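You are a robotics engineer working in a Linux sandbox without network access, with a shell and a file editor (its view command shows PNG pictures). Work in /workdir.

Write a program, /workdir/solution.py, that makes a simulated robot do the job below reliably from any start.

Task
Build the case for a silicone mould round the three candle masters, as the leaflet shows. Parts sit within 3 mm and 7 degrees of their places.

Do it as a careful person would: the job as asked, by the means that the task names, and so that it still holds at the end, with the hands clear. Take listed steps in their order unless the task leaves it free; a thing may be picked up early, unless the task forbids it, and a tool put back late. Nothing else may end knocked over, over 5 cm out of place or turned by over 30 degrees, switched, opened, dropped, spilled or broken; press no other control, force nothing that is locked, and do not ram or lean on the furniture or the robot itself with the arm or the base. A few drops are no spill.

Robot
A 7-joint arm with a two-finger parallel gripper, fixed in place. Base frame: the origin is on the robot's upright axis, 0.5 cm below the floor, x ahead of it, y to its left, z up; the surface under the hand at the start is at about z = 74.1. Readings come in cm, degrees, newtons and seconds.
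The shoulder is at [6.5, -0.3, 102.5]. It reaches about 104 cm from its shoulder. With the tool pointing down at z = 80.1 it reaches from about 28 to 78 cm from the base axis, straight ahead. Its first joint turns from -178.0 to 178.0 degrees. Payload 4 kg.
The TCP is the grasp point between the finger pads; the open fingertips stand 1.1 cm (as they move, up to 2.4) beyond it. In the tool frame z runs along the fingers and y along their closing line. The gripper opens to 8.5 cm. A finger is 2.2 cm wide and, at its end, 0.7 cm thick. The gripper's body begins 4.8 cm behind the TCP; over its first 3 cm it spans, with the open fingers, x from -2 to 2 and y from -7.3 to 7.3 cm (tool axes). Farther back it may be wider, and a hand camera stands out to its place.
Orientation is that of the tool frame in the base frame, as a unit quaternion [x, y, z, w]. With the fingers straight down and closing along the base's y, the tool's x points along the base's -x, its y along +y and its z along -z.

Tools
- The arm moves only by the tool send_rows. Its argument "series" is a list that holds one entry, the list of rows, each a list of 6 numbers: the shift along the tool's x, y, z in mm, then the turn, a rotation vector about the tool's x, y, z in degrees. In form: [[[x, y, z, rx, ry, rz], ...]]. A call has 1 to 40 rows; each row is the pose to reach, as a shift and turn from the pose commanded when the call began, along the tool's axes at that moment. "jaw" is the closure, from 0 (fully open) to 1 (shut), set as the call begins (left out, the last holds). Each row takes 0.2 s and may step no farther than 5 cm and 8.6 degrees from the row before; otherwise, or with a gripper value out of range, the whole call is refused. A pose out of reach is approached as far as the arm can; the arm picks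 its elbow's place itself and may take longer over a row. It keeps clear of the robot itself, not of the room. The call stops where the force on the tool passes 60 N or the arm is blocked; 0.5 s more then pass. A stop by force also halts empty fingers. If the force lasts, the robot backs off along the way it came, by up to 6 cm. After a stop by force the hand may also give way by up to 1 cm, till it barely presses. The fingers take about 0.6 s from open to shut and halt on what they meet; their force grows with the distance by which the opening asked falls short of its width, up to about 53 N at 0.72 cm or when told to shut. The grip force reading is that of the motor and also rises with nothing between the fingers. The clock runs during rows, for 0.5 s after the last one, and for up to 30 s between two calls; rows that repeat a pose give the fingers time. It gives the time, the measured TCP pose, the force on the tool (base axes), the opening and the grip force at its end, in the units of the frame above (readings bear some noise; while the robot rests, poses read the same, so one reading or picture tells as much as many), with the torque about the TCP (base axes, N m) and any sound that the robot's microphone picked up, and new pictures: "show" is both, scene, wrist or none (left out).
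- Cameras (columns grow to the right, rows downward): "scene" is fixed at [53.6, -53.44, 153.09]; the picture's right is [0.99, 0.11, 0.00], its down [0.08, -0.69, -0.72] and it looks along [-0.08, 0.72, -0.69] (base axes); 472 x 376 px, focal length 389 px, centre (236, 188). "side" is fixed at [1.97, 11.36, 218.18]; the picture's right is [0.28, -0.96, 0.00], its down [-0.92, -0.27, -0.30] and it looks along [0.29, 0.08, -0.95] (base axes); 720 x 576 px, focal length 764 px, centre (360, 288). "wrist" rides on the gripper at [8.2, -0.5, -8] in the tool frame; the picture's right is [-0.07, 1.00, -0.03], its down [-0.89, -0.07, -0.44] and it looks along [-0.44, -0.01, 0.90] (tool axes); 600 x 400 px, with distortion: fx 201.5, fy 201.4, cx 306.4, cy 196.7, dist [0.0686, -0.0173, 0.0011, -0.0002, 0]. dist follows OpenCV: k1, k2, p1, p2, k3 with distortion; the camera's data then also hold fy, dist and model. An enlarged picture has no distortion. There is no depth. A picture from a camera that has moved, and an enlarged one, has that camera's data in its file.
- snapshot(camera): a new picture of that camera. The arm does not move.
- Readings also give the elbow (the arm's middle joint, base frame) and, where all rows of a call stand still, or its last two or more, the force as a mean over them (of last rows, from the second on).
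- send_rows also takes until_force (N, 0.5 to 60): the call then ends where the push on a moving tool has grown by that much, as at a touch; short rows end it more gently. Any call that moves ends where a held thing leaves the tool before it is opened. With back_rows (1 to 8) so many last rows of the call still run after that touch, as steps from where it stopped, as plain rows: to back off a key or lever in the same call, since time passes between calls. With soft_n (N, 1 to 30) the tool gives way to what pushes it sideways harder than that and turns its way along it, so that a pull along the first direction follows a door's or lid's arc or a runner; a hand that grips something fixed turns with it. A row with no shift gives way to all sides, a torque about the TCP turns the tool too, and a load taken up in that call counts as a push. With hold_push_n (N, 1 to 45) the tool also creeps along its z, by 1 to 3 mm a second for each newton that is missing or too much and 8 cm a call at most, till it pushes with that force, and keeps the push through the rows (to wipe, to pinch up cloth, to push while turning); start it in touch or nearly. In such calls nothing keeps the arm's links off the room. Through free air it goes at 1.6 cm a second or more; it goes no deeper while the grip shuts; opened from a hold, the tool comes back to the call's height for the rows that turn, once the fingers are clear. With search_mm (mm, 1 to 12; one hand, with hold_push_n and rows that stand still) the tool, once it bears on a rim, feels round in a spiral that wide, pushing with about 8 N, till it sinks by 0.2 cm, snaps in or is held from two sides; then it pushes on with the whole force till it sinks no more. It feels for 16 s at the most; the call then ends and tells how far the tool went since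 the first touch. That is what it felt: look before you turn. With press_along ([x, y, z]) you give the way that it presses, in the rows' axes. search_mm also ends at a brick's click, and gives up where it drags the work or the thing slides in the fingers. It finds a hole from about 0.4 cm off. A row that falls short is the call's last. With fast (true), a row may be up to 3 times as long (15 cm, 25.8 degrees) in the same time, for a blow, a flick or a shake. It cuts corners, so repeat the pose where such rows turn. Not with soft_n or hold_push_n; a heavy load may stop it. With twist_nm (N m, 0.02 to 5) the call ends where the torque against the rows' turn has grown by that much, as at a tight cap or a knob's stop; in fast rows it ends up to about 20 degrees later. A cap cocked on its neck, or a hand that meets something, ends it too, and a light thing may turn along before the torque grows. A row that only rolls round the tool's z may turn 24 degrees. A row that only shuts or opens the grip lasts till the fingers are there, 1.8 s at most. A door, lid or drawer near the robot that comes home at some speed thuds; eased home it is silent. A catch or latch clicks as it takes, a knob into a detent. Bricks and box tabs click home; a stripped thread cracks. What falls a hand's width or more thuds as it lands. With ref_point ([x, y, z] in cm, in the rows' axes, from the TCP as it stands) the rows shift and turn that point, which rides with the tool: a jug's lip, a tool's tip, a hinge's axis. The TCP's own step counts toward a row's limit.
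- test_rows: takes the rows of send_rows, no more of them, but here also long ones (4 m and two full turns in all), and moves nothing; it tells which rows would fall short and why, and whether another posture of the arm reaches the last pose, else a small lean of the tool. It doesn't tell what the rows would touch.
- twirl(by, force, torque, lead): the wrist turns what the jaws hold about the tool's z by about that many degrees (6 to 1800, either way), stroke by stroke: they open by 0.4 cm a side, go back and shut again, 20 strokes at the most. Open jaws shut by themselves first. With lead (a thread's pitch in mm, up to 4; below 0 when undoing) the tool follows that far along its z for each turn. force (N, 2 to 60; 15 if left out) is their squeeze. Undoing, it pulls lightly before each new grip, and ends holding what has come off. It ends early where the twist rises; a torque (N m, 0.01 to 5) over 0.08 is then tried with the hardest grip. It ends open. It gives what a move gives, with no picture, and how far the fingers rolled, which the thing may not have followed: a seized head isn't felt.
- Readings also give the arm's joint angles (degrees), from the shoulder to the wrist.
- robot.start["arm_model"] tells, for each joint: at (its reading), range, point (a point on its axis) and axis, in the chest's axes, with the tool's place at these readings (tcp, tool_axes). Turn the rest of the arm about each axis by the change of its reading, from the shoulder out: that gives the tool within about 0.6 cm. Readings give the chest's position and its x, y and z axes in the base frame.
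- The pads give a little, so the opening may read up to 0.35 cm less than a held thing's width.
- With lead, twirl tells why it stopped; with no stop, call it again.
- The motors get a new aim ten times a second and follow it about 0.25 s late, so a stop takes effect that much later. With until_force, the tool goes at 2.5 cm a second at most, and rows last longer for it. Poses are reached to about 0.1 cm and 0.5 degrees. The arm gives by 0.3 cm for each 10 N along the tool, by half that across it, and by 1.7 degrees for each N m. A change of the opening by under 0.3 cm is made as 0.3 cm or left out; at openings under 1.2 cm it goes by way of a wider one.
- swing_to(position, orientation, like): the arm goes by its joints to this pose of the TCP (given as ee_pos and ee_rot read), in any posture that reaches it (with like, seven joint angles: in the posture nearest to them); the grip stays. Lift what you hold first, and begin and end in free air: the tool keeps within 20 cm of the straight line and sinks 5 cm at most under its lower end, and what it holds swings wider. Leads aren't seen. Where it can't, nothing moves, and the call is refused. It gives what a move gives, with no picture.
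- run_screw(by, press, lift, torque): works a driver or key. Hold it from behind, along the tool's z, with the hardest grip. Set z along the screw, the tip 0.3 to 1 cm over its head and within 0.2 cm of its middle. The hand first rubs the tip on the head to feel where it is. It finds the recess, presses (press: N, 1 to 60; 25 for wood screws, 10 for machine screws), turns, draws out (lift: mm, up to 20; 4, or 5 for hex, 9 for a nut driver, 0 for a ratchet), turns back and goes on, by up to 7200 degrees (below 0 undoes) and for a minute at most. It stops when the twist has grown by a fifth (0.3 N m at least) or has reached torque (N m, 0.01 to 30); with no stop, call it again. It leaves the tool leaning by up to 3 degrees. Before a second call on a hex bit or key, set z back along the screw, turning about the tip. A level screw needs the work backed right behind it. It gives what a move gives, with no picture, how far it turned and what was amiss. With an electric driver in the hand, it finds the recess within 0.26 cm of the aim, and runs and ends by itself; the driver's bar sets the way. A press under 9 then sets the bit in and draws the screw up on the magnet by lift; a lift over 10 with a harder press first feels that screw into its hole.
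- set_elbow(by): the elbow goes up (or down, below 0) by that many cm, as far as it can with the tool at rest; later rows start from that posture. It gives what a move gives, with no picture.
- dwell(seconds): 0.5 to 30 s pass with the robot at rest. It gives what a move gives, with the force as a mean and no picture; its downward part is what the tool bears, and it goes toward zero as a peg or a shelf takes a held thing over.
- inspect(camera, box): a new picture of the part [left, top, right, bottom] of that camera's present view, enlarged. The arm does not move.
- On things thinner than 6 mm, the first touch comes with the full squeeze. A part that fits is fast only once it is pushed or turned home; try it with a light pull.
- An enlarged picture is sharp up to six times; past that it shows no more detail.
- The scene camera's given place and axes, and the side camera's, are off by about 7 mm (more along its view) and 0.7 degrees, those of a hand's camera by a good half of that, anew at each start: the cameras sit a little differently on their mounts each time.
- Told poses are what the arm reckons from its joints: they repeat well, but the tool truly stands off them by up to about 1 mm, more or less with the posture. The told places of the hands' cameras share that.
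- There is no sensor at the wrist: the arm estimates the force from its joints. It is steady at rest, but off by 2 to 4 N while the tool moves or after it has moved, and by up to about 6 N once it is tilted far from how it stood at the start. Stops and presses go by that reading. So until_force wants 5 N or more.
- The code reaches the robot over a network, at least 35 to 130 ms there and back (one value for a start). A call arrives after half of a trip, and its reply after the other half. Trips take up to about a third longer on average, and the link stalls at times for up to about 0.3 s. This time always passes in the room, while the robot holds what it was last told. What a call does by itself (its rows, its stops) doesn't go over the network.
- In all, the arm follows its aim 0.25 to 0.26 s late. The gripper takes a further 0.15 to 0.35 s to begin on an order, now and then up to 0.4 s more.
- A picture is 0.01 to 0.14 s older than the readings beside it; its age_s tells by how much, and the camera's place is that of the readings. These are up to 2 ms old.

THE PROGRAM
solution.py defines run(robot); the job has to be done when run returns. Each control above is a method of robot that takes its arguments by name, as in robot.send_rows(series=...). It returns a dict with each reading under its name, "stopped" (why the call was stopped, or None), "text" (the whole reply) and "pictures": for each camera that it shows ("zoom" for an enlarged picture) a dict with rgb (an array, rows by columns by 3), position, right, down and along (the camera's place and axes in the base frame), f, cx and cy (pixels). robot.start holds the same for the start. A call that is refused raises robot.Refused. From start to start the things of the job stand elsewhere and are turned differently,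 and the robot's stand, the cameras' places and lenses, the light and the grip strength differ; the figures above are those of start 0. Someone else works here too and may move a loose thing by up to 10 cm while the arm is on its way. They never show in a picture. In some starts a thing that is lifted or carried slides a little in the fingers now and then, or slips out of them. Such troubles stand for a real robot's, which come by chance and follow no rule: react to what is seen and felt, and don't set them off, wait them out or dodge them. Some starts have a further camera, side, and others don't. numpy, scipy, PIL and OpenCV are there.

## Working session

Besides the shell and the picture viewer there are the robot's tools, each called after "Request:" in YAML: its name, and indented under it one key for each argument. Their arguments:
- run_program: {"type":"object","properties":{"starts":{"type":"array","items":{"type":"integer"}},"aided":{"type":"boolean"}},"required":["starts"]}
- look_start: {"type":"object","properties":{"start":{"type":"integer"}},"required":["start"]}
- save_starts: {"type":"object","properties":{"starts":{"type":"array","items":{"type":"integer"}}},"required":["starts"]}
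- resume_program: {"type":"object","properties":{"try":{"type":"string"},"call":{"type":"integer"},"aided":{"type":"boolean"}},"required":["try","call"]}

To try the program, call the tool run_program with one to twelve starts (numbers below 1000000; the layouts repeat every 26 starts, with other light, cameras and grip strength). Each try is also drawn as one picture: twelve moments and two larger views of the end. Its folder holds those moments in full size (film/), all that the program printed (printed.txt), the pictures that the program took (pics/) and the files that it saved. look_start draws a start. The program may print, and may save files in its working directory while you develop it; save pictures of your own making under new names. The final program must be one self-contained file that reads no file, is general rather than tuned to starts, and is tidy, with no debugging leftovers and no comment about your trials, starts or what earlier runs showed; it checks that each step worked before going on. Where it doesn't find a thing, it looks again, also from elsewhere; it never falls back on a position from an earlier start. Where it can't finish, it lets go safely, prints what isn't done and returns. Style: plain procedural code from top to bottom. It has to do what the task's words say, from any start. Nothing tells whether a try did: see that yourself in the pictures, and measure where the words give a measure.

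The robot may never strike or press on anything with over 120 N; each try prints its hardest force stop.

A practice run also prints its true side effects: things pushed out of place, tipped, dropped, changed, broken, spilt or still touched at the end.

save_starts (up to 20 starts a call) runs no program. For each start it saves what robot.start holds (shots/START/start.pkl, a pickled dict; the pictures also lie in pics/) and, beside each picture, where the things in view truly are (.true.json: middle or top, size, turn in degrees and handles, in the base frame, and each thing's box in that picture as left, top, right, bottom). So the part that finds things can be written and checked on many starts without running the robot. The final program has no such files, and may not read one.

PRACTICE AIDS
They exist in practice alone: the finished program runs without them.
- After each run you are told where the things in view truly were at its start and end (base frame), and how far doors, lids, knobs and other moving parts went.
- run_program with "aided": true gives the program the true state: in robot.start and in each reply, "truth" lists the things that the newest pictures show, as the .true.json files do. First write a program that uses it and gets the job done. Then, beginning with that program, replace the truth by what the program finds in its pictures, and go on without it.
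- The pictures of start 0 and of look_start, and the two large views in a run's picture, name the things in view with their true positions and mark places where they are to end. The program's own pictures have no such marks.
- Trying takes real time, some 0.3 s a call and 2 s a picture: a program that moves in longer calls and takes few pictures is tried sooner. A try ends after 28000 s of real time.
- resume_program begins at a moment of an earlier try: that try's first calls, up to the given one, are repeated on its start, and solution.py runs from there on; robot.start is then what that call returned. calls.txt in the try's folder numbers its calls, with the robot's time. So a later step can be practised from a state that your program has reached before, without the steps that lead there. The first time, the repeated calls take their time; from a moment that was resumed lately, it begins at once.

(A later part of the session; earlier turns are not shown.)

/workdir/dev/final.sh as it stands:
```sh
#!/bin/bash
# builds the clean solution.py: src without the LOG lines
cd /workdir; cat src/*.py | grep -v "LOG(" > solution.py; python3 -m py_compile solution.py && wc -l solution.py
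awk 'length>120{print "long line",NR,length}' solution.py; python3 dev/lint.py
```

View /workdir/runs/038_start292/film.png

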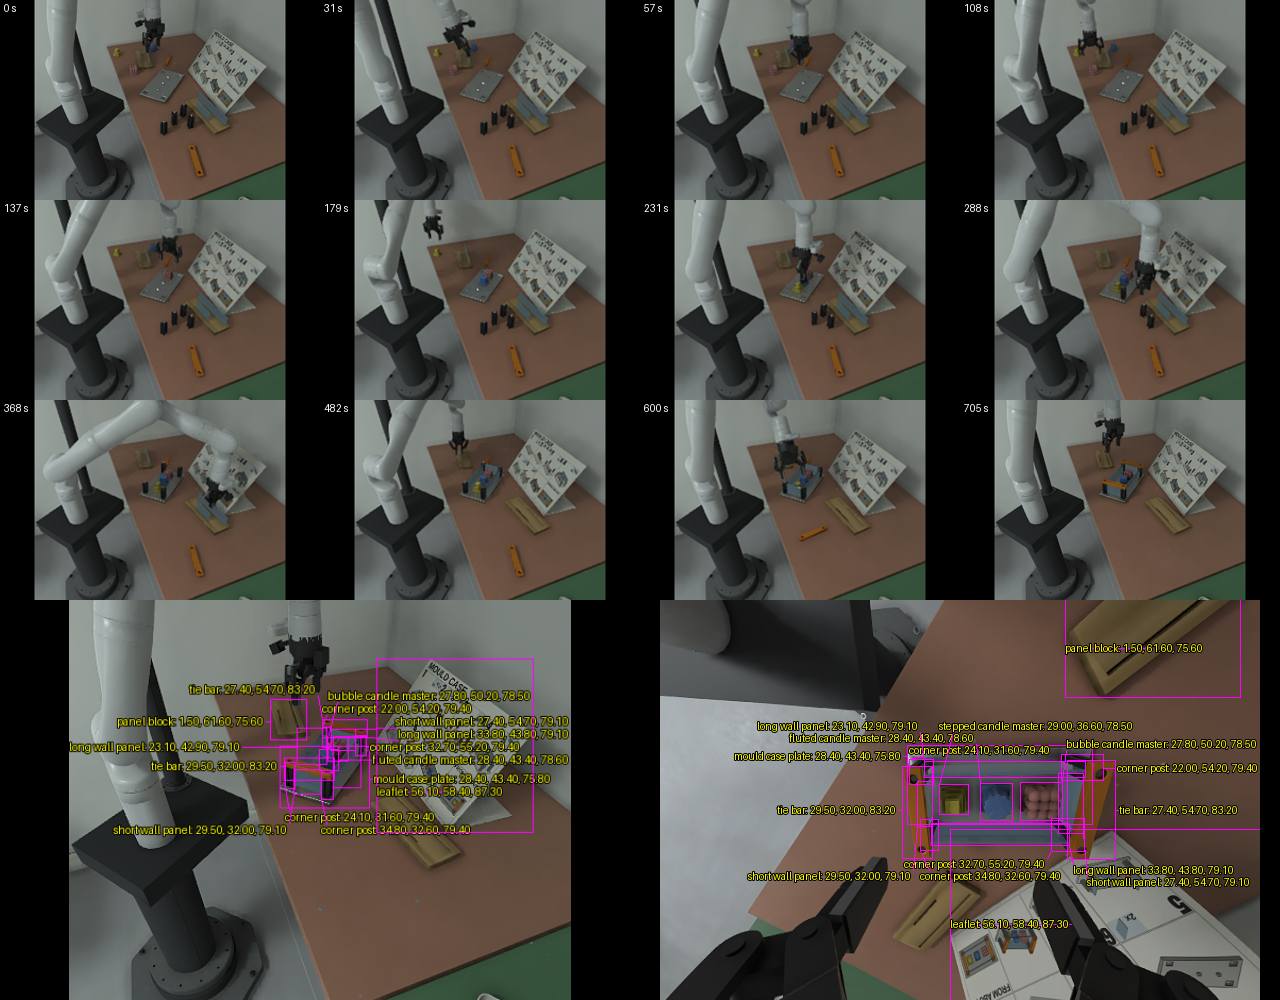

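```bash
cd /workdir && dev/final.sh && cp solution.py /tmp/clean039.py && grep -n "LOG\|open(\|pickle\|truth\|imwrite\|\.save(" solution.py | head
```

```text
2015 solution.py
unused globals []
suspect words [] blank runs 0
```

Request:
run_program:
  starts: [311,312,313,314,315,316,317,318,319,320,321,322]

```text
start 311: the program ran to its end; ended at 772 s after 458 calls; force stops 0; side effects: none; picture: runs/039_start311/film.png
truly, at the start (base frame, cm): mould case plate middle [61.7, 10.3, 77.1], turned -112.0 degrees; corner post middle [50.4, -9.7, 80.1], turned -90.0 degrees; corner post middle [48.4, -15.4, 80.1], turned -115.0 degrees; corner post middle [55.9, -22.7, 80.1], turned -35.0 degrees; corner post middle [61.3, -33.0, 80.1], turned -78.0 degrees; bubble candle master middle [61.3, 31.3, 78.5], turned -117.0 degrees; fluted candle master middle [49.7, 57.6, 78.5], turned -82.0 degrees; stepped candle master middle [41.6, 40.8, 78.5], turned 134.0 degrees; long wall panel middle [53.6, 38.1, 79.7], turned 100.0 degrees; short wall panel middle [49.3, 37.3, 79.7], turned 100.0 degrees; tie bar middle [42.6, 26.9, 76.7], turned 148.0 degrees; long wall panel middle [69.3, -19.4, 79.7], turned 88.0 degrees; short wall panel middle [64.9, -19.3, 79.7], turned 88.0 degrees; tie bar middle [81.3, -36.4, 76.7], turned 176.0 degrees; panel block middle [51.4, 37.7, 76.9], turned -80.0 degrees
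truly, at the end (base frame, cm): mould case plate middle [61.8, 10.3, 77.1], turned -112.0 degrees; corner post middle [62.4, -0.8, 80.9], turned -23.0 degrees; corner post middle [70.0, 17.7, 80.9], turned -112.0 degrees; corner post middle [53.6, 2.8, 80.9], turned -22.0 degrees; corner post middle [61.2, 21.3, 80.9], turned -112.0 degrees; bubble candle master middle [64.1, 15.8, 80.0], turned -112.0 degrees; fluted candle master middle [61.8, 10.3, 80.1], turned -22.0 degrees; stepped candle master middle [59.5, 4.7, 80.0], turned 158.0 degrees; long wall panel middle [66.1, 8.4, 80.7], turned 68.0 degrees; short wall panel middle [65.6, 19.5, 80.7], turned 158.0 degrees; tie bar middle [65.6, 19.5, 84.9], turned 68.0 degrees; long wall panel middle [57.5, 12.1, 80.7], turned -112.0 degrees; short wall panel middle [58.0, 1.0, 80.7], turned -22.0 degrees; tie bar middle [58.0, 1.0, 84.9], turned -112.0 degrees; panel block middle [51.4, 37.7, 76.9], turned -80.0 degrees
The case is built.

start 312: the program ran to its end; ended at 707 s after 431 calls; force stops 0; side effects: none; picture: runs/039_start312/film.png
truly, at the start (base frame, cm): mould case plate middle [61.6, 24.4, 75.3], turned -54.0 degrees; corner post middle [56.6, 1.9, 78.5], turned -69.0 degrees; corner post middle [53.9, -4.7, 78.5], turned -68.0 degrees; corner post middle [61.7, -5.2, 78.5], turned -74.0 degrees; corner post middle [61.7, -17.0, 78.5], turned -42.0 degrees; bubble candle master middle [42.5, 21.5, 76.7], turned 72.0 degrees; fluted candle master middle [14.5, 56.3, 76.8], turned -39.0 degrees; stepped candle master middle [44.5, 37.0, 76.7], turned -37.0 degrees; long wall panel middle [43.4, 59.7, 78.0], turned 111.0 degrees; short wall panel middle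 [39.1, 58.0, 78.0], turned 111.0 degrees; tie bar middle [27.7, 37.9, 74.9], turned -113.0 degrees; long wall panel middle [74.5, -1.2, 78.0], turned 126.0 degrees; short wall panel middle [70.8, -3.9, 78.0], turned 126.0 degrees; tie bar middle [80.3, 8.3, 74.9], turned 62.0 degrees; panel block middle [72.6, -2.6, 75.1], turned -54.0 degrees
truly, at the end (base frame, cm): mould case plate middle [61.6, 24.4, 75.3], turned -54.0 degrees; corner post middle [59.5, 35.8, 79.3], turned -54.0 degrees; corner post middle [71.8, 18.8, 79.3], turned -54.0 degrees; corner post middle [63.7, 12.9, 79.3], turned -54.0 degrees; corner post middle [51.4, 30.0, 79.3], turned 36.0 degrees; bubble candle master middle [57.9, 29.4, 78.4], turned 126.0 degrees; fluted candle master middle [61.6, 24.4, 78.4], turned -144.0 degrees; stepped candle master middle [65.3, 19.3, 78.4], turned -144.0 degrees; long wall panel middle [57.6, 21.5, 79.1], turned -54.0 degrees; short wall panel middle [67.8, 15.8, 79.1], turned -144.0 degrees; tie bar middle [55.5, 32.9, 83.5], turned -54.0 degrees; long wall panel middle [65.7, 27.3, 79.1], turned 126.0 degrees; short wall panel middle [55.5, 32.9, 79.1], turned -144.0 degrees; tie bar middle [67.8, 15.8, 83.5], turned 126.0 degrees; panel block middle [72.7, -2.5, 75.1], turned -54.0 degrees
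The case is built.

start 313: the program ran to its end; ended at 718 s after 422 calls; force stops 0; side effects: none; picture: runs/039_start313/film.png
truly, at the start (base frame, cm): mould case plate middle [51.7, 42.6, 79.5], turned 127.0 degrees; corner post middle [50.9, 18.3, 82.6], turned -44.0 degrees; corner post middle [55.8, 15.3, 82.6], turned -39.0 degrees; corner post middle [54.9, 5.6, 82.6], turned -68.0 degrees; corner post middle [59.4, 14.2, 82.6], turned -46.0 degrees; bubble candle master middle [17.7, 54.4, 80.9], turned -45.0 degrees; fluted candle master middle [30.7, 35.8, 80.9], turned -45.0 degrees; stepped candle master middle [27.5, 42.6, 80.9], turned -48.0 degrees; long wall panel middle [30.3, 62.4, 82.2], turned 150.0 degrees; short wall panel middle [28.3, 58.9, 82.2], turned 150.0 degrees; tie bar middle [39.4, 64.2, 79.1], turned -106.0 degrees; long wall panel middle [68.9, 20.7, 82.2], turned 135.0 degrees; short wall panel middle [66.1, 17.8, 82.2], turned 135.0 degrees; tie bar middle [63.1, 2.6, 79.1], turned 19.0 degrees; panel block middle [67.5, 19.2, 79.3], turned -45.0 degrees
truly, at the end (base frame, cm): mould case plate middle [51.7, 42.6, 79.5], turned 127.0 degrees; corner post middle [49.7, 52.5, 83.5], turned 37.0 degrees; corner post middle [53.8, 32.6, 83.5], turned 37.0 degrees; corner post middle [60.7, 37.9, 83.5], turned -53.0 degrees; corner post middle [42.7, 47.3, 83.5], turned -53.0 degrees; bubble candle master middle [48.5, 47.0, 82.5], turned -53.0 degrees; fluted candle master middle [51.8, 42.6, 82.6], turned 127.0 degrees; stepped candle master middle [55.1, 38.2, 82.5], turned 36.0 degrees; long wall panel middle [48.2, 40.0, 83.2], turned 127.0 degrees; short wall panel middle [57.3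, 35.3, 83.2], turned 37.0 degrees; tie bar middle [57.3, 35.3, 87.6], turned -53.0 degrees; long wall panel middle [55.2, 45.2, 83.2], turned -53.0 degrees; short wall panel middle [46.2, 49.9, 83.2], turned -143.0 degrees; tie bar middle [46.2, 49.9, 87.6], turned 127.0 degrees; panel block middle [67.5, 19.2, 79.3], turned -45.0 degrees
The case is built.

start 314: the program ran to its end; ended at 604 s after 387 calls; force stops 0; side effects: none; picture: runs/039_start314/film.png
truly, at the start (base frame, cm): mould case plate middle [58.7, 36.4, 74.3], turned 145.0 degrees; corner post middle [45.2, 14.5, 77.4], turned -59.0 degrees; corner post middle [46.7, 10.6, 77.4], turned -55.0 degrees; corner post middle [69.3, 6.7, 77.4], turned -6.0 degrees; corner post middle [56.6, 14.1, 77.4], turned -46.0 degrees; bubble candle master middle [30.0, 52.9, 75.6], turned 171.0 degrees; fluted candle master middle [46.9, 25.0, 75.7], turned 12.0 degrees; stepped candle master middle [24.1, 71.9, 75.6], turned 117.0 degrees; long wall panel middle [45.3, 63.8, 76.9], turned 85.0 degrees; short wall panel middle [41.2, 64.2, 76.9], turned 85.0 degrees; tie bar middle [36.1, 46.1, 73.9], turned -83.0 degrees; long wall panel middle [78.1, 21.0, 76.9], turned 137.0 degrees; short wall panel middle [75.3, 18.0, 76.9], turned 137.0 degrees; tie bar middle [72.1, -5.3, 73.9], turned 16.0 degrees
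truly, at the end (base frame, cm): mould case plate middle [58.7, 36.4, 74.3], turned 145.0 degrees; corner post middle [69.0, 34.6, 78.2], turned 55.0 degrees; corner post middle [53.6, 45.6, 78.2], turned -35.0 degrees; corner post middle [48.4, 38.2, 78.2], turned 55.0 degrees; corner post middle [63.8, 27.3, 78.2], turned -35.0 degrees; bubble candle master middle [54.1, 39.7, 77.3], turned 145.0 degrees; fluted candle master middle [58.7, 36.5, 77.3], turned -35.0 degrees; stepped candle master middle [63.3, 33.2, 77.3], turned 55.0 degrees; long wall panel middle [61.3, 40.1, 77.9], turned -35.0 degrees; short wall panel middle [51.0, 41.9, 77.9], turned 55.0 degrees; tie bar middle [51.0, 41.9, 82.2], turned -35.0 degrees; long wall panel middle [56.1, 32.7, 77.9], turned 145.0 degrees; short wall panel middle [66.5, 31.0, 77.9], turned -125.0 degrees; tie bar middle [66.4, 30.9, 82.2], turned 145.0 degrees
The case is built.

start 315: the program ran to its end; ended at 620 s after 393 calls; force stops 0; side effects: none; picture: runs/039_start315/film.png
truly, at the start (base frame, cm): mould case plate middle [59.2, 23.8, 73.3], turned 50.0 degrees; corner post middle [60.5, 8.9, 76.1], turned -88.0 degrees; corner post middle [56.4, 1.9, 76.1], turned -80.0 degrees; corner post middle [66.1, 4.3, 76.1], turned -63.0 degrees; corner post middle [66.5, -5.8, 76.1], turned -77.0 degrees; bubble candle master middle [55.9, 40.4, 74.5], turned -150.0 degrees; fluted candle master middle [35.8, 46.5, 74.6], turned -179.0 degrees; stepped candle master middle [36.0, 36.5, 74.5], turned 39.0 degrees; long wall panel middle [47.6, 62.2, 75.7], turned 151.0 degrees; short wall panel middle [45.6, 58.6, 75.7], turned 151.0 degrees; tie bar middle [23.5, 69.1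, 72.9], turned -70.0 degrees; long wall panel middle [73.8, 11.4, 75.7], turned 130.0 degrees; short wall panel middle [70.7, 8.8, 75.7], turned 130.0 degrees; tie bar middle [76.9, -10.5, 72.9], turned 160.0 degrees; panel block middle [46.6, 60.4, 73.1], turned -29.0 degrees
truly, at the end (base frame, cm): mould case plate middle [59.2, 23.8, 73.3], turned 50.0 degrees; corner post middle [68.5, 28.1, 76.9], turned 140.0 degrees; corner post middle [56.7, 13.9, 76.9], turned -130.0 degrees; corner post middle [49.9, 19.6, 76.9], turned -40.0 degrees; corner post middle [61.8, 33.7, 76.9], turned -130.0 degrees; bubble candle master middle [62.7, 28.0, 76.0], turned -130.0 degrees; fluted candle master middle [59.2, 23.9, 76.1], turned 140.0 degrees; stepped candle master middle [55.7, 19.6, 76.0], turned 50.0 degrees; long wall panel middle [55.9, 26.7, 76.7], turned -130.0 degrees; short wall panel middle [53.3, 16.7, 76.7], turned 140.0 degrees; tie bar middle [53.3, 16.8, 80.7], turned -130.0 degrees; long wall panel middle [62.6, 21.1, 76.7], turned -130.0 degrees; short wall panel middle [65.2, 30.9, 76.7], turned -40.0 degrees; tie bar middle [65.1, 31.0, 80.7], turned 50.0 degrees; panel block middle [46.8, 60.7, 73.1], turned -29.0 degrees
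The case is built.

start 316: the program ran to its end; ended at 661 s after 416 calls; force stops 0; side effects: none; picture: runs/039_start316/film.png
truly, at the start (base frame, cm): mould case plate middle [45.6, 44.8, 76.4], turned 140.0 degrees; corner post middle [48.0, 24.7, 79.3], turned -44.0 degrees; corner post middle [59.1, 20.2, 79.3], turned -27.0 degrees; corner post middle [66.2, 17.2, 79.3], turned -65.0 degrees; corner post middle [79.9, 11.8, 79.3], turned -21.0 degrees; bubble candle master middle [41.2, 75.9, 77.7], turned 138.0 degrees; fluted candle master middle [22.2, 45.7, 77.7], turned -6.0 degrees; stepped candle master middle [8.9, 53.0, 77.7], turned -122.0 degrees; long wall panel middle [22.1, 69.2, 78.9], turned 134.0 degrees; short wall panel middle [18.5, 65.7, 78.9], turned 134.0 degrees; tie bar middle [1.4, 60.5, 76.0], turned -21.0 degrees; long wall panel middle [72.4, 30.7, 78.9], turned 123.0 degrees; short wall panel middle [68.2, 28.0, 78.9], turned 123.0 degrees; tie bar middle [48.2, 19.3, 76.0], turned 49.0 degrees
truly, at the end (base frame, cm): mould case plate middle [45.5, 44.8, 76.4], turned 140.0 degrees; corner post middle [57.8, 41.7, 80.1], turned -40.0 degrees; corner post middle [40.3, 56.3, 80.1], turned 50.0 degrees; corner post middle [50.8, 33.3, 80.1], turned -40.0 degrees; corner post middle [33.3, 48.0, 80.1], turned 50.0 degrees; bubble candle master middle [40.3, 49.2, 79.2], turned 140.0 degrees; fluted candle master middle [45.5, 44.8, 79.3], turned -130.0 degrees; stepped candle master middle [50.8, 40.4, 79.2], turned 140.0 degrees; long wall panel middle [49.0, 48.9, 79.9], turned 140.0 degrees; short wall panel middle [36.7, 52.1, 79.9], turned -130.0 degrees; tie bar middle [54.3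, 37.5, 84.0], turned -40.0 degrees; long wall panel middle [42.0, 40.7, 79.9], turned 140.0 degrees; short wall panel middle [54.3, 37.5, 79.9], turned -130.0 degrees; tie bar middle [36.8, 52.2, 84.0], turned 140.0 degrees
The case is built.

start 317: the program ran to its end; ended at 616 s after 383 calls; force stops 0; side effects: none; picture: runs/039_start317/film.png
truly, at the start (base frame, cm): mould case plate middle [63.4, 27.1, 66.1], turned -54.0 degrees; corner post middle [48.9, 8.2, 68.8], turned -50.0 degrees; corner post middle [50.0, 0.5, 68.8], turned -45.0 degrees; corner post middle [65.0, 4.2, 68.8], turned -20.0 degrees; corner post middle [60.6, -0.3, 68.8], turned -77.0 degrees; bubble candle master middle [43.0, 31.5, 67.3], turned 70.0 degrees; fluted candle master middle [24.4, 68.2, 67.4], turned -135.0 degrees; stepped candle master middle [48.0, 17.8, 67.3], turned 36.0 degrees; long wall panel middle [41.1, 46.8, 68.4], turned 90.0 degrees; short wall panel middle [36.7, 46.7, 68.4], turned 90.0 degrees; tie bar middle [31.3, 64.8, 65.8], turned 150.0 degrees; long wall panel middle [78.9, 6.3, 68.4], turned 114.0 degrees; short wall panel middle [74.9, 4.6, 68.4], turned -66.0 degrees; tie bar middle [64.4, -20.7, 65.8], turned 30.0 degrees; panel block middle [38.9, 46.7, 66.0], turned -90.0 degrees
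truly, at the end (base frame, cm): mould case plate middle [63.4, 27.1, 66.1], turned -54.0 degrees; corner post middle [73.1, 22.0, 69.5], turned -54.0 degrees; corner post middle [61.3, 37.9, 69.5], turned -54.0 degrees; corner post middle [53.7, 32.3, 69.5], turned 37.0 degrees; corner post middle [65.5, 16.3, 69.5], turned -54.0 degrees; bubble candle master middle [59.9, 31.9, 68.7], turned 36.0 degrees; fluted candle master middle [63.4, 27.1, 68.8], turned -144.0 degrees; stepped candle master middle [66.9, 22.3, 68.7], turned -54.0 degrees; long wall panel middle [67.2, 30.0, 69.3], turned 126.0 degrees; short wall panel middle [57.5, 35.2, 69.3], turned 36.0 degrees; tie bar middle [69.3, 19.2, 73.0], turned 127.0 degrees; long wall panel middle [59.6, 24.3, 69.3], turned 126.0 degrees; short wall panel middle [69.3, 19.1, 69.3], turned 36.0 degrees; tie bar middle [57.5, 35.1, 73.0], turned 126.0 degrees; panel block middle [38.9, 46.7, 66.0], turned -90.0 degrees
The case is built.

start 318: the program ran to its end; ended at 619 s after 409 calls; force stops 0; side effects: none; picture: runs/039_start318/film.png
truly, at the start (base frame, cm): mould case plate middle [28.4, 43.4, 75.8], turned 95.0 degrees; corner post middle [49.1, 27.3, 78.6], turned -7.0 degrees; corner post middle [47.9, 20.4, 78.6], turned -47.0 degrees; corner post middle [55.2, 22.4, 78.6], turned -40.0 degrees; corner post middle [46.7, 12.9, 78.6], turned -8.0 degrees; bubble candle master middle [5.6, 45.1, 77.0], turned 134.0 degrees; fluted candle master middle [-0.7, 78.0, 77.1], turned 171.0 degrees; stepped candle master middle [-18.8, 57.9, 77.0], turned 11.0 degrees; long wall panel middle [3.4, 63.4, 78.2], turned 133.0 degrees; short wall panel middle [-0.2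, 60.0, 78.2], turned 133.0 degrees; tie bar middle [16.6, 69.0, 75.4], turned -164.0 degrees; long wall panel middle [60.0, 35.5, 78.2], turned 149.0 degrees; short wall panel middle [57.4, 31.2, 78.2], turned 149.0 degrees; tie bar middle [64.7, 7.1, 75.4], turned 39.0 degrees; panel block middle [58.7, 33.4, 75.6], turned -31.0 degrees; leaflet middle [56.1, 58.4, 87.3], turned -41.0 degrees
truly, at the end (base frame, cm): mould case plate middle [23.2, 44.1, 75.8], turned 95.0 degrees; corner post middle [18.8, 32.4, 79.4], turned 95.0 degrees; corner post middle [27.6, 55.9, 79.4], turned 5.0 degrees; corner post middle [16.9, 55.0, 79.4], turned 5.0 degrees; corner post middle [29.5, 33.3, 79.4], turned 5.0 degrees; bubble candle master middle [22.6, 50.9, 78.5], turned 95.0 degrees; fluted candle master middle [23.2, 44.2, 78.6], turned -175.0 degrees; stepped candle master middle [23.8, 37.4, 78.5], turned 5.0 degrees; long wall panel middle [17.8, 43.7, 79.1], turned 95.0 degrees; short wall panel middle [24.1, 32.8, 79.1], turned 5.0 degrees; tie bar middle [24.2, 32.8, 83.2], turned 95.0 degrees; long wall panel middle [28.6, 44.7, 79.1], turned -85.0 degrees; short wall panel middle [22.3, 55.5, 79.1], turned -175.0 degrees; tie bar middle [22.3, 55.5, 83.2], turned 95.0 degrees; panel block middle [58.7, 33.3, 75.6], turned -31.0 degrees; leaflet middle [56.1, 58.4, 87.3], turned -41.0 degrees
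The case is built.

start 319: the program ran to its end; ended at 704 s after 407 calls; force stops 0; side effects: none; picture: runs/039_start319/film.png
truly, at the start (base frame, cm): mould case plate middle [50.7, 42.1, 73.5], turned -122.0 degrees; corner post middle [60.6, 27.0, 76.6], turned -55.0 degrees; corner post middle [47.5, 25.1, 76.6], turned -78.0 degrees; corner post middle [49.8, 17.2, 76.6], turned -8.0 degrees; corner post middle [57.8, 14.5, 76.6], turned -83.0 degrees; bubble candle master middle [51.0, 75.8, 74.9], turned -61.0 degrees; fluted candle master middle [41.9, 52.9, 74.9], turned 52.0 degrees; stepped candle master middle [24.4, 49.3, 74.9], turned 163.0 degrees; long wall panel middle [32.9, 65.1, 76.1], turned 130.0 degrees; short wall panel middle [29.9, 62.6, 76.1], turned 130.0 degrees; tie bar middle [20.8, 60.0, 73.1], turned -124.0 degrees; long wall panel middle [76.5, 26.7, 76.1], turned 113.0 degrees; short wall panel middle [73.0, 25.1, 76.1], turned 113.0 degrees; tie bar middle [67.4, 4.9, 73.1], turned -34.0 degrees
truly, at the end (base frame, cm): mould case plate middle [50.7, 42.1, 73.5], turned -122.0 degrees; corner post middle [51.8, 51.7, 77.4], turned -122.0 degrees; corner post middle [58.9, 47.4, 77.4], turned -122.0 degrees; corner post middle [49.7, 32.5, 77.4], turned 58.0 degrees; corner post middle [42.6, 36.9, 77.4], turned -32.0 degrees; bubble candle master middle [53.5, 46.5, 76.5], turned -32.0 degrees; fluted candle master middle [50.8, 42.1, 76.5], turned -32.0 degrees; stepped candle master middle [48.0, 37.7, 76.5], turned 148.0 degrees; long wall panel middle [54.2, 39.9, 77.1], turned 58.0 degrees; short wall panel middle [55.4, 49.6, 77.1], turned -32.0 degrees; tie bar middle [46.1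, 34.7, 81.4], turned 58.0 degrees; long wall panel middle [47.2, 44.3, 77.1], turned -122.0 degrees; short wall panel middle [46.2, 34.7, 77.1], turned 148.0 degrees; tie bar middle [55.3, 49.6, 81.4], turned -122.0 degrees
The case is built.

start 320: the program ran to its end; ended at 675 s after 417 calls; force stops 0; side effects: none; picture: runs/039_start320/film.png
truly, at the start (base frame, cm): mould case plate middle [49.7, 25.5, 65.8], turned 23.0 degrees; corner post middle [52.8, 16.0, 68.7], turned -37.0 degrees; corner post middle [49.9, 10.1, 68.7], turned -39.0 degrees; corner post middle [55.6, 9.3, 68.7], turned -96.0 degrees; corner post middle [65.1, 11.2, 68.7], turned -62.0 degrees; bubble candle master middle [27.6, 41.6, 67.1], turned 32.0 degrees; fluted candle master middle [51.2, 55.3, 67.1], turned 113.0 degrees; stepped candle master middle [56.7, 41.9, 67.1], turned 2.0 degrees; long wall panel middle [45.5, 45.4, 68.3], turned 91.0 degrees; short wall panel middle [41.7, 45.3, 68.3], turned 91.0 degrees; tie bar middle [20.9, 57.6, 65.4], turned 165.0 degrees; long wall panel middle [81.0, 12.9, 68.3], turned 124.0 degrees; short wall panel middle [77.8, 10.7, 68.3], turned 124.0 degrees; tie bar middle [69.1, -13.9, 65.4], turned -145.0 degrees; panel block middle [79.4, 11.8, 65.6], turned -56.0 degrees
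truly, at the end (base frame, cm): mould case plate middle [49.7, 25.5, 65.8], turned 23.0 degrees; corner post middle [56.1, 32.7, 69.5], turned -68.0 degrees; corner post middle [40.1, 26.0, 69.5], turned 113.0 degrees; corner post middle [59.3, 25.1, 69.5], turned -66.0 degrees; corner post middle [43.3, 18.3, 69.5], turned 23.0 degrees; bubble candle master middle [44.9, 23.5, 68.6], turned 23.0 degrees; fluted candle master middle [49.7, 25.5, 68.6], turned 113.0 degrees; stepped candle master middle [54.5, 27.6, 68.6], turned 23.0 degrees; long wall panel middle [48.1, 29.3, 69.2], turned 23.0 degrees; short wall panel middle [41.7, 22.1, 69.2], turned 113.0 degrees; tie bar middle [41.7, 22.2, 73.3], turned -157.0 degrees; long wall panel middle [51.3, 21.7, 69.2], turned -157.0 degrees; short wall panel middle [57.6, 28.9, 69.2], turned -67.0 degrees; tie bar middle [57.7, 28.9, 73.3], turned 23.0 degrees; panel block middle [79.2, 11.7, 65.6], turned -55.0 degrees
The case is built.

start 321: the program ran to its end; ended at 611 s after 389 calls; force stops 0; side effects: none; picture: runs/039_start321/film.png
truly, at the start (base frame, cm): mould case plate middle [50.3, 35.4, 75.3], turned 7.0 degrees; corner post middle [53.6, 17.0, 78.2], turned -52.0 degrees; corner post middle [50.0, 10.7, 78.2], turned -60.0 degrees; corner post middle [60.3, 7.0, 78.2], turned -103.0 degrees; corner post middle [71.2, -1.4, 78.2], turned -55.0 degrees; bubble candle master middle [25.6, 46.1, 76.6], turned 28.0 degrees; fluted candle master middle [60.4, 64.1, 76.6], turned 171.0 degrees; stepped candle master middle [20.1, 56.3, 76.6], turned -80.0 degrees; long wall panel middle [34.0, 57.0, 77.8], turned 106.0 degrees; short wall panel middle [29.7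, 55.8, 77.8], turned 106.0 degrees; tie bar middle [25.6, 73.4, 74.9], turned 54.0 degrees; long wall panel middle [67.9, 16.0, 77.8], turned 131.0 degrees; short wall panel middle [64.5, 13.0, 77.8], turned 131.0 degrees; tie bar middle [73.7, -12.4, 74.9], turned 16.0 degrees; panel block middle [66.2, 14.5, 75.1], turned -49.0 degrees
truly, at the end (base frame, cm): mould case plate middle [50.3, 35.4, 75.3], turned 7.0 degrees; corner post middle [39.5, 38.9, 78.9], turned 8.0 degrees; corner post middle [59.8, 41.5, 78.9], turned -82.0 degrees; corner post middle [61.1, 31.8, 78.9], turned -83.0 degrees; corner post middle [40.7, 29.2, 78.9], turned -83.0 degrees; bubble candle master middle [44.2, 34.6, 78.1], turned 8.0 degrees; fluted candle master middle [50.3, 35.3, 78.1], turned -173.0 degrees; stepped candle master middle [56.4, 36.2, 78.1], turned -172.0 degrees; long wall panel middle [49.6, 40.2, 78.7], turned 7.0 degrees; short wall panel middle [40.1, 34.0, 78.7], turned 97.0 degrees; tie bar middle [60.5, 36.7, 82.7], turned 7.0 degrees; long wall panel middle [50.9, 30.5, 78.7], turned -173.0 degrees; short wall panel middle [60.5, 36.7, 78.7], turned -83.0 degrees; tie bar middle [40.1, 34.0, 82.7], turned -173.0 degrees; panel block middle [66.3, 14.6, 75.1], turned -49.0 degrees
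The case is built.

start 322: the program ran to its end; ended at 607 s after 390 calls; force stops 0; side effects: none; picture: runs/039_start322/film.png
truly, at the start (base frame, cm): mould case plate middle [51.3, 35.7, 75.9], turned -80.0 degrees; corner post middle [63.8, 16.8, 78.9], turned -72.0 degrees; corner post middle [57.5, 8.0, 78.9], turned -91.0 degrees; corner post middle [58.0, 1.6, 78.9], turned -45.0 degrees; corner post middle [28.5, 30.9, 78.9], turned -39.0 degrees; bubble candle master middle [29.8, 56.4, 77.2], turned -148.0 degrees; fluted candle master middle [27.8, 41.2, 77.2], turned 154.0 degrees; stepped candle master middle [55.4, -6.2, 77.2], turned 146.0 degrees; long wall panel middle [49.3, 65.2, 78.4], turned 118.0 degrees; short wall panel middle [45.2, 63.1, 78.4], turned 118.0 degrees; tie bar middle [15.9, 67.7, 75.5], turned 171.0 degrees; long wall panel middle [76.2, 5.0, 78.4], turned 100.0 degrees; short wall panel middle [71.7, 4.2, 78.4], turned 100.0 degrees; tie bar middle [39.6, 15.0, 75.5], turned 48.0 degrees
truly, at the end (base frame, cm): mould case plate middle [51.3, 35.7, 75.9], turned -80.0 degrees; corner post middle [44.6, 45.2, 79.7], turned -82.0 degrees; corner post middle [48.1, 24.5, 79.7], turned -80.0 degrees; corner post middle [54.5, 46.9, 79.7], turned 10.0 degrees; corner post middle [58.0, 26.2, 79.7], turned -81.0 degrees; bubble candle master middle [50.3, 41.9, 78.8], turned -170.0 degrees; fluted candle master middle [51.2, 35.7, 78.8], turned -170.0 degrees; stepped candle master middle [52.3, 29.5, 78.8], turned 10.0 degrees; long wall panel middle [46.4, 34.8, 79.4], turned 100.0 degrees; short wall panel middle [53.0, 25.4, 79.4], turned 10.0 degrees; tie bar middle [53.1,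 25.3, 83.6], turned 100.0 degrees; long wall panel middle [56.2, 36.5, 79.4], turned -80.0 degrees; short wall panel middle [49.6, 46.0, 79.4], turned -170.0 degrees; tie bar middle [49.6, 46.1, 83.6], turned 100.0 degrees
The case is built.
```

```bash
cd /workdir && ls runs/039_start311 && cat dev/calls.py && head -30 runs/039_start311/calls.txt && cat src/90_run.py && cat src/75_handle.py
```

```text
calls.txt
film
film.png
pics
printed.txt
solution.py
import sys,pickle,numpy as np,re
d=sys.argv[1] if '/' in sys.argv[1] else 'runs/'+sys.argv[1]; a,b=map(int,sys.argv[2:4])
start,log=pickle.load(open(d+'/log.pkl','rb')); L=open(d+'/log.txt').read().splitlines()
for i in range(a,b):
    for l in L:
        if l.startswith('[%d]'%i): print('   ',l[:150])
    n,k,r=log[i]
    if isinstance(r,str): print(i,n,'REFUSED',r); continue
    if 'ee_pos' in r and n not in('inspect','snapshot'): print(i,n[:5],len(k['series'][0]) if 'series' in k else '',{q:round(v,2) for q,v in k.items() if q in('jaw','until_force')} or '',r['ee_pos'],'F',r['force'],'g',r['finger_gap'],r['gripper_force'],np.round(r['joint angles']).astype(int) if len(sys.argv)>4 else '',(r['stopped'] or '')[:90])
1 12.6 s swing_to
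2 12.7 s inspect
3 15.9 s swing_to
4 16.1 s inspect
5 19.2 s swing_to
6 19.4 s inspect
7 23.0 s swing_to
8 23.1 s inspect
9 26.3 s swing_to
10 26.4 s inspect
11 28.8 s swing_to
12 29.0 s inspect
13 34.0 s swing_to
14 34.1 s inspect
15 39.1 s swing_to
16 39.2 s inspect
17 41.5 s swing_to
18 41.6 s inspect
19 44.7 s swing_to
20 44.9 s inspect
21 48.8 s swing_to
22 54.0 s send_rows
23 54.1 s inspect
24 58.3 s send_rows
25 60.1 s send_rows
26 62.8 s send_rows
27 73.1 s swing_to
28 73.2 s inspect
29 74.8 s swing_to
30 75.0 s inspect
def make_world(robot):
    """All that the program knows of the robot and the table."""
    start = robot.start
    w = SimpleNamespace(robot=robot, shapes=make_shapes(), things=[], seats=[], held=None, grip=None,
                        scale=np.eye(4), mount_error={"wrist": np.eye(4), "scene": np.eye(4)}, calibrated=[],
                        wall=np.array([0, 0, 0, 100.0]), brink=None, failed_holds=[])
    note(w, start)
    w.aim = w.home = w.tool
    w.mount = inv(w.tool) @ told_pose(start["pictures"]["wrist"])
    first, second = start["arm_model"]["point"][:2]
    w.shoulder = start["chest position"] + np.r_[first[:2], second[2]] @ np.array(start["chest axes"])
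    return w


def prepare(w):
    """Finds the things, calibrates the cameras and reads the leaflet. Gives the name of what it misses, or None."""
    if not find_plate(w):
        return "plate"
    survey(w)
    if w.brink is None:
        return "table's edge"
    order = read_leaflet(w) if things_of(w, "leaflet") else None
    if order is None:
        return "leaflet's view from above"
    calibrate_scene_camera(w)
    w.seats = make_seats(w, order)
    w.table_bounds = ConvexHull(obstacles(w)[:, :2]).equations
    w.easy_grips = {kind: [grip for grip in grips(w, kind) if grip.cost < 6] for kind in COUNTS}
    for kind in unknown_parts(w):
        if not seek(w, add_thing(w, kind, raised(w.plate.pose, -50), lost=True)):
            return NAMES[kind]
    LOG(order, w.calibrated, np.diag(w.scale), dump(w, 'w0.pkl'))
    return None


def run(robot):
    w = make_world(robot)
    try:
        missing = prepare(w)
        if missing is None:
            build(w)
        else:
            print("Nothing is built. Not found:", missing)
    except (robot.Refused, ValueError) as problem:
        print("The work is broken off:", problem)
    withdraw(w)
    undone = [NAMES[kind] for kind, count in COUNTS.items() if sum(map(in_place, things_of(w, kind))) < count]
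    print("Not in place: " + ", ".join(undone) if undone else "The case is built.")
# ---------------------------------------------------------------- handling

def holding(w):
    return bool(w.held is not None and w.gap > 0.4 * w.grip.width and w.reply["gripper_force"] > 10)


def rise(w):
    """Draws the hand up till it, and what it holds, is clear of the things under it, and then away from the wall."""
    cloud = obstacles(w)
    top = cloud[norm(cloud[:, :2] - w.aim[:2, 3], axis=1) < 8, 2].max(initial=0)
    lowest = moved(w.aim, (0, 0, fingertip(0)))[2]
    if w.held is not None:
        lowest = min(lowest, skin(w, w.held)[:, 2].min())
    by = max(clear_level(w), top + 2) - lowest
    if by > 0.3:
        glide(w, [within_reach(w, raised(w.aim, step), STRETCH) for step in (min(by, 3.5), by)], speed=8)
    if not np.allclose(off_wall(w, w.aim), w.aim):
        glide(w, [off_wall(w, w.aim)], speed=8)


def let_go(w, gap):
    """Opens the fingers so far, draws the hand up and opens it fully."""
    w.held = None
    set_gap(w, gap)
    rise(w)
    set_gap(w, FULL_GAP)


def still_there(w, thing):
    """Whether the hand camera shows the thing where the fingers are about to meet it."""
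    return shown_in(w, thing, [take_picture(w, corners_of(w, thing))])


def pick_up(w, plan):
    """Takes the part and lifts it. False if it is not well in the hand then."""
    part, grip = plan.part, plan.grip
    if not travel(w, plan.pick.way[2]) or not confirm(w, part, look_at(w, part)) or in_place(part):
        return False
    pick = best_pick(w, part, grip, surroundings(w, part, part.pose))
    if np.isinf(pick.cost):
        return False
    down, lifted, high = pick.way
    if norm(turn_of(inv(w.aim) @ high)) > 10 and not travel(w, high):
        return False
    set_gap(w, pick.gap)
    if glide(w, [high, lifted, down], until_force=12) and still_there(w, part):
        set_gap(w, 0)
        w.held, w.grip = part, grip
        clear = within_reach(w, raised(lifted, 0.6 * (high - lifted)[2, 3]), STRETCH)
        if abs(w.gap - grip.width) < 0.3 + 0.2 * grip.width and holding(w):
            if glide(w, [lifted, clear, high], speed=8) and holding(w) and measure_grip(w):
                rise(w)
                return holding(w)
            if holding(w):
                glide(w, [clear, lifted, down], until_force=7)
    LOG('GRASP FAILED', w.reply["stopped"], w.gap, w.tool[2, 3] - down[2, 3])
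    let_go(w, pick.gap)
    return False


def scene_view(w, pose):
    """How well the scene camera sees the held part past the robot, and a panel's face: over 1 is well enough."""
    camera = moved(inv(pose), w.robot.start["pictures"]["scene"]["position"])
    surface = moved(w.grip.pose @ w.scale, w.shapes[w.held.kind].skin)
    hidden = behind_robot(hand_boxes(w.gap), arm_points(w, pose), camera, surface)
    facing = abs(camera[1]) / norm(camera) if w.grip.width < 1 else 1.0
    return min((1 - hidden.mean()) / 0.18, facing / 0.33)


def show_part(w):
    """Turns the hand if the scene camera sees too little of the held part. Gives the pose to turn back to, or None."""
    if scene_view(w, w.aim) > 1:
        return None
    cloud = np.vstack([obstacles(w), table_grid(w.aim[:3, 3], 0, w.plate.pose[2, 3], cell=1.0).reshape(-1, 3)])
    lean_away = 0.6 * direction(heading(moved(inv(w.aim), w.robot.start["pictures"]["scene"]["position"])) + 90)
    axes = np.array([(0, 0, 1), (0, 0, -1), lean_away])
    for up, angle, axis in product((1.5, 3.5, 6), (15, 25, 35, 50, 70), axes):
        ends = [within_reach(w, raised(w.aim, up) @ frame(turn=by * axis), STRETCH) for by in (0, angle)]
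        way = [between(*ends, share) for share in (0.25, 0.5, 0.75, 1)]
        if scene_view(w, ends[1]) > 1.2 and all(
                posture(w, pose) is not None and load_clearance(w, pose, cloud) > 1 for pose in way):
            glide(w, ends, until_force=10)
            return ends[0]
    return None


def measure_grip(w, error=np.eye(4)):
    """Measures how the held part sits in the fingers, where it may have slid. False if it is not made out.

    The error is how far off the hand sees the things on the table.
    """
    part, best = w.held, None
    unturned = show_part(w)
    pictures = look_at(w, part)
    for picture in pictures[1:]:
        picture.told = error @ picture.told
    across = np.abs(w.grip.pose[1, :3]).round()
    square = abs(w.gap + 0.05 - w.grip.width) < 0.12
    loose = np.r_[0.6 - 0.54 * across, 1 + 4 * np.maximum(across, not square)]
    slides = product((0, 0.6, 1.4, 2.4), (0, 10, -10), (0,) if square else (0, 10, -10))
    trials = [(0, 0, 0, (0.06,) * 3 + (0.5,) * 3, (8, 5, 4))]
    trials += [(*slide, loose, (32, 22, 15, 10, 7, 5, 4)) for slide in slides]
    pads = w.tool @ frame((0, 0, fingertip(w.gap) - 0.8))
    for sag, pivot, twist, spread, reaches in trials:
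        guess = pads @ frame(turn=(0, pivot, 0)) @ inv(pads) @ w.tool @ w.grip.pose @ upright((0, 0, 0), twist)
        result = fit_pose(w, part.kind, raised(guess, -sag), pictures, all_but(w, part), spread, reaches)
        turned = norm(turn_of(inv(w.tool @ w.grip.pose) @ result.pose))
        result.merit = result.on_edge.sum() / (result.in_view.sum() + 10) - min(turned, 6) / 100
        if best is None or result.merit > best.merit + 0.03:
            best = result
        if best.merit > 0.8 and spread is loose:
            break
    d = inv(w.tool @ w.grip.pose) @ best.pose; LOG('hold', 'SLID' if norm(d[:3, 3]) > .25 else '', d[:3, 3], turn_of(d), best.on_edge, best.in_view, 'rolled' if unturned is not None else '')
    if best.merit > 0.45:
        w.grip.pose, part.pose = inv(w.tool) @ best.pose, best.pose
    if unturned is not None and holding(w):
        glide(w, [unturned], until_force=10)
    return best.merit > 0.45 and holding(w)


def measure_base(w, base):
    """How far off the hand sees the thing that is to take the held part; None if that has been moved."""
    if base is None:
        return np.eye(4)
    seen = fit_pose(w, base.kind, base.pose, [take_picture(w, corners_of(w, base), 1.0)], all_but(w, base),
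                    (0.1, 0.1, 0.04, 0.02, 0.02, 0.2), (6, 4, 3))
    LOG('base', seen.values[[0, 1, 2, 5]], seen.on_edge, seen.in_view)
    if seen.share > 0.6:
        return seen.pose @ inv(base.pose)
    return np.eye(4) if confirm(w, base, look_at(w, base)) else None


def line_up(w, rest, turn):
    """Brings the held part right over its rest. Gives the part's pose in the rest, or None."""
    goal = pose_of(rest) @ turn
    for _ in range(5):
        hover = raised(goal, rest.depth + HOVER) @ inv(w.grip.pose)
        arrived = glide(w, [hover], until_force=10)
        if not arrived and holding(w):
            glide(w, [raised(w.aim, 1.0)])
        error = measure_base(w, rest.base) if holding(w) else None
        if error is None or not measure_grip(w, error):
            return None
        goal = error @ pose_of(rest) @ turn
        correction = inv(hover) @ raised(goal, rest.depth + HOVER) @ inv(w.grip.pose)
        if arrived and norm(correction[:3, 3]) < 0.25 and norm(turn_of(correction)) < 2:
            return goal
        if np.isinf(best_put(w, w.held, w.grip, rest, surroundings(w, w.held, goal)).cost):
            return None
    return None


def put_down(w, rest):
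    """Sets the held part into a rest and lets go. False if it is not seen there afterwards."""
    part = w.held
    put = best_put(w, part, w.grip, rest, surroundings(w, part, pose_of(rest)))
    if np.isinf(put.cost):
        return False
    if not travel(w, put.way[2]) or not holding(w):
        w.failed_holds += [put.way[0]] * (3 if holding(w) else 0)
        return False
    for attempt, nudge in enumerate(((0, 0), (0, 0.12), (0, -0.12), (0.12, 0), (-0.12, 0), (0, 0.26), (0, -0.26))):
        goal = line_up(w, rest, put.turn)
        if goal is None:
            return False
        aim = goal @ frame((*nudge, 0)) @ inv(w.grip.pose)
        glide(w, [raised(aim, rest.depth + HOVER / 2)], speed=3, until_force=7)
        glide(w, [raised(aim, -0.6)], speed=2, until_force=7)
        LOG('down', (w.reply["stopped"] or '')[:30], (inv(goal) @ part.pose)[:3, 3], w.reply["force"], w.gap)
        if holding(w) and 0.2 < part.pose[2, 3] - goal[2, 3] < min(rest.depth - 0.35, 0.7 * rest.depth):
            glide(w, [raised(aim, -0.6)], speed=2, until_force=15)
            LOG('PUSH', (inv(goal) @ part.pose)[:3, 3])
        if not holding(w):
            return False
        home = part.pose[2, 3] - goal[2, 3] < (HOVER if rest.base is None else 0.35 + 0.05 * min(attempt, 4))
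        if home and (attempt > 2 or shown_in(w, part, look_at(w, part))):
            part.pose = pose_of(rest) @ put.turn
            let_go(w, put.gap)
            return confirm(w, part, look_at(w, part))
    w.failed_holds += [put.way[0]] * (0 if rest.base is w.plate else 3)
    return False


def slide_along(w, plan):
    """Sets the fingertips on a lying part and slides it. False if it is not seen where it should be then."""
    part, (high, near, *path) = plan.part, plan.way
    if not travel(w, high) or not confirm(w, part, look_at(w, part)):
        return False
    set_gap(w, plan.gap)
    if (glide(w, [high, near, path[0]], until_force=12) and still_there(w, part)
            and not glide(w, [raised(path[0], -2)], speed=1, until_force=6)):
        sunk = w.tool[2, 3] - path[0][2, 3] - 0.3
        glide(w, [raised(path[0], sunk)])
        LOG('press', sunk, w.reply["force"])
        glide(w, [raised(pose, sunk) for pose in path[1:]], speed=4, until_force=20)
        LOG('pressed', w.reply["stopped"], w.reply["force"])
        part.pose = plan.goal
    let_go(w, plan.gap)
    return confirm(w, part, look_at(w, part))


def pull_plate(w):
    """Takes the plate by its middle peg, or by the master on it, and draws it to where its seats are in reach."""
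    way = plan_pull(w)
    if way is None or not travel(w, way[0]):
        return
    set_gap(w, PULL_GAP)
    if glide(w, way[:3], until_force=12) and still_there(w, w.plate):
        set_gap(w, 0)
        if w.gap > 0.5:
            glide(w, way[3:], until_force=25)
            LOG('PULL', w.gap, (way[3] - way[2])[:3, 3], w.reply["stopped"], w.reply["force"])
            set_pose(w, w.plate, frame((*(w.tool - way[2])[:2, 3], 0)) @ w.plate.pose)
    let_go(w, PULL_GAP)
    review(w, w.plate.pose[:3, 3])


def carry_out(w, plan):
    """Makes one planned move of a part. False if anything went amiss."""
    if plan.rest is None:
        return slide_along(w, plan)
    if plan.part is not w.held and not pick_up(w, plan):
        w.failed_holds.append(plan.pick.way[0])
        return False
    return put_down(w, plan.rest)


def set_aside(w):
    """Lowers the held part on to a free spot, however it is held, and lets go."""
    spot = free_spot(w, w.held)
    travel(w, hand_pose(np.r_[spot[:2], clear_level(w) + 12], bearing(w, spot)))
    if holding(w):
        glide(w, [raised(w.aim, spot[2] - w.aim[2, 3])], until_force=7)
    let_go(w, w.grip.width + 1)


# ---------------------------------------------------------------- the job

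def plan_room(w, parts, seat):
    """Moves that take a loose neighbour away from these parts and their seat."""
    wanted = np.vstack([skin(w, part) for part in parts] + [pose_of(seat)[:3, 3]])
    plans = []
    for other in things_of(w, *COUNTS):
        if other.kind != seat.kind and not (other.lost or in_place(other)) and distance_to(w, other, wanted).min() < 9:
            rests = [rest for rest in table_rests(w, other) + slot_rests(w, other)
                     if distance_to(w, SimpleNamespace(kind=other.kind, pose=pose_of(rest)), wanted).min() > 10]
            plans.append(plan_move(w, other, rests))
    return plans


def next_move(w, seat, regrasp):
    """The best move towards filling this seat, or None.

    A part that was begun with comes first. Where no part can be taken, a loose neighbour is moved away.
    """
    parts = [part for part in things_of(w, seat.kind) if not in_place(part)]
    parts = [part for part in parts if part is w.held] or [part for part in parts if part.begun] or parts
    parts = [part for part in parts if not part.lost] or [part for part in parts if seek(w, part)]
    plans = [] if regrasp else [plan_move(w, part, [seat]) for part in parts]
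    if all(plan.cost > 25 for plan in plans):
        plans += [plan_detour(w, part, seat) for part in parts]
    if parts and w.held is None and all(np.isinf(plan.cost) for plan in plans):
        plans = plan_room(w, parts, seat)
    plans = [plan for plan in plans if np.isfinite(plan.cost)]
    return min(plans, key=lambda plan: plan.cost + norm(plan.part.pose[:3, 3] - w.shoulder) / 20, default=None)


def fill(w, seat):
    """Brings a part into this seat, looking round and trying again after each setback. False if it gave up."""
    stuck = 0
    for _ in range(16):
        if not seek(w, w.plate):
            return False
        if w.held is None and not seats_in_reach(w):
            pull_plate(w)
        plan = next_move(w, seat, regrasp=stuck > 1) if stuck < 4 else None
        LOG('==', seat.kind, w.reply['time_s'], plan and SAY(plan, seat))
        if plan is None and w.held is None:
            return False
        part = plan.part if plan else w.held
        part.begun = True
        went_well = plan and carry_out(w, plan)
        if plan and holding(w):
            rise(w)
            base = plan.rest.base
            if base is not None and base.lost:
                review(w, base.pose[:3, 3])
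            else:
                stuck += 1
            continue
        if holding(w):
            set_aside(w)
        elif w.held is not None:
            LOG('LOST', w.reply["stopped"], w.gap)
            let_go(w, w.grip.width + 1)
        stuck = 0
        if not went_well or (plan.rest is seat and not in_place(part)):
            part.lost = True
            review(w, part.pose[:3, 3])
        if in_place(part):
            return True
    return False


def build(w):
    """Fills the seats in their order, then looks the case over and mends what is amiss."""
    for _ in range(2 * len(w.seats)):
        if not open_seats(w):
            review(w, w.plate.pose[:3, 3])
        if not open_seats(w) or not fill(w, open_seats(w)[0]):
            return


def withdraw(w):
    """Sets down whatever is still held, and takes the hand back to where it began."""
    if w.held is not None:
        set_aside(w)
    travel(w, w.home)
```

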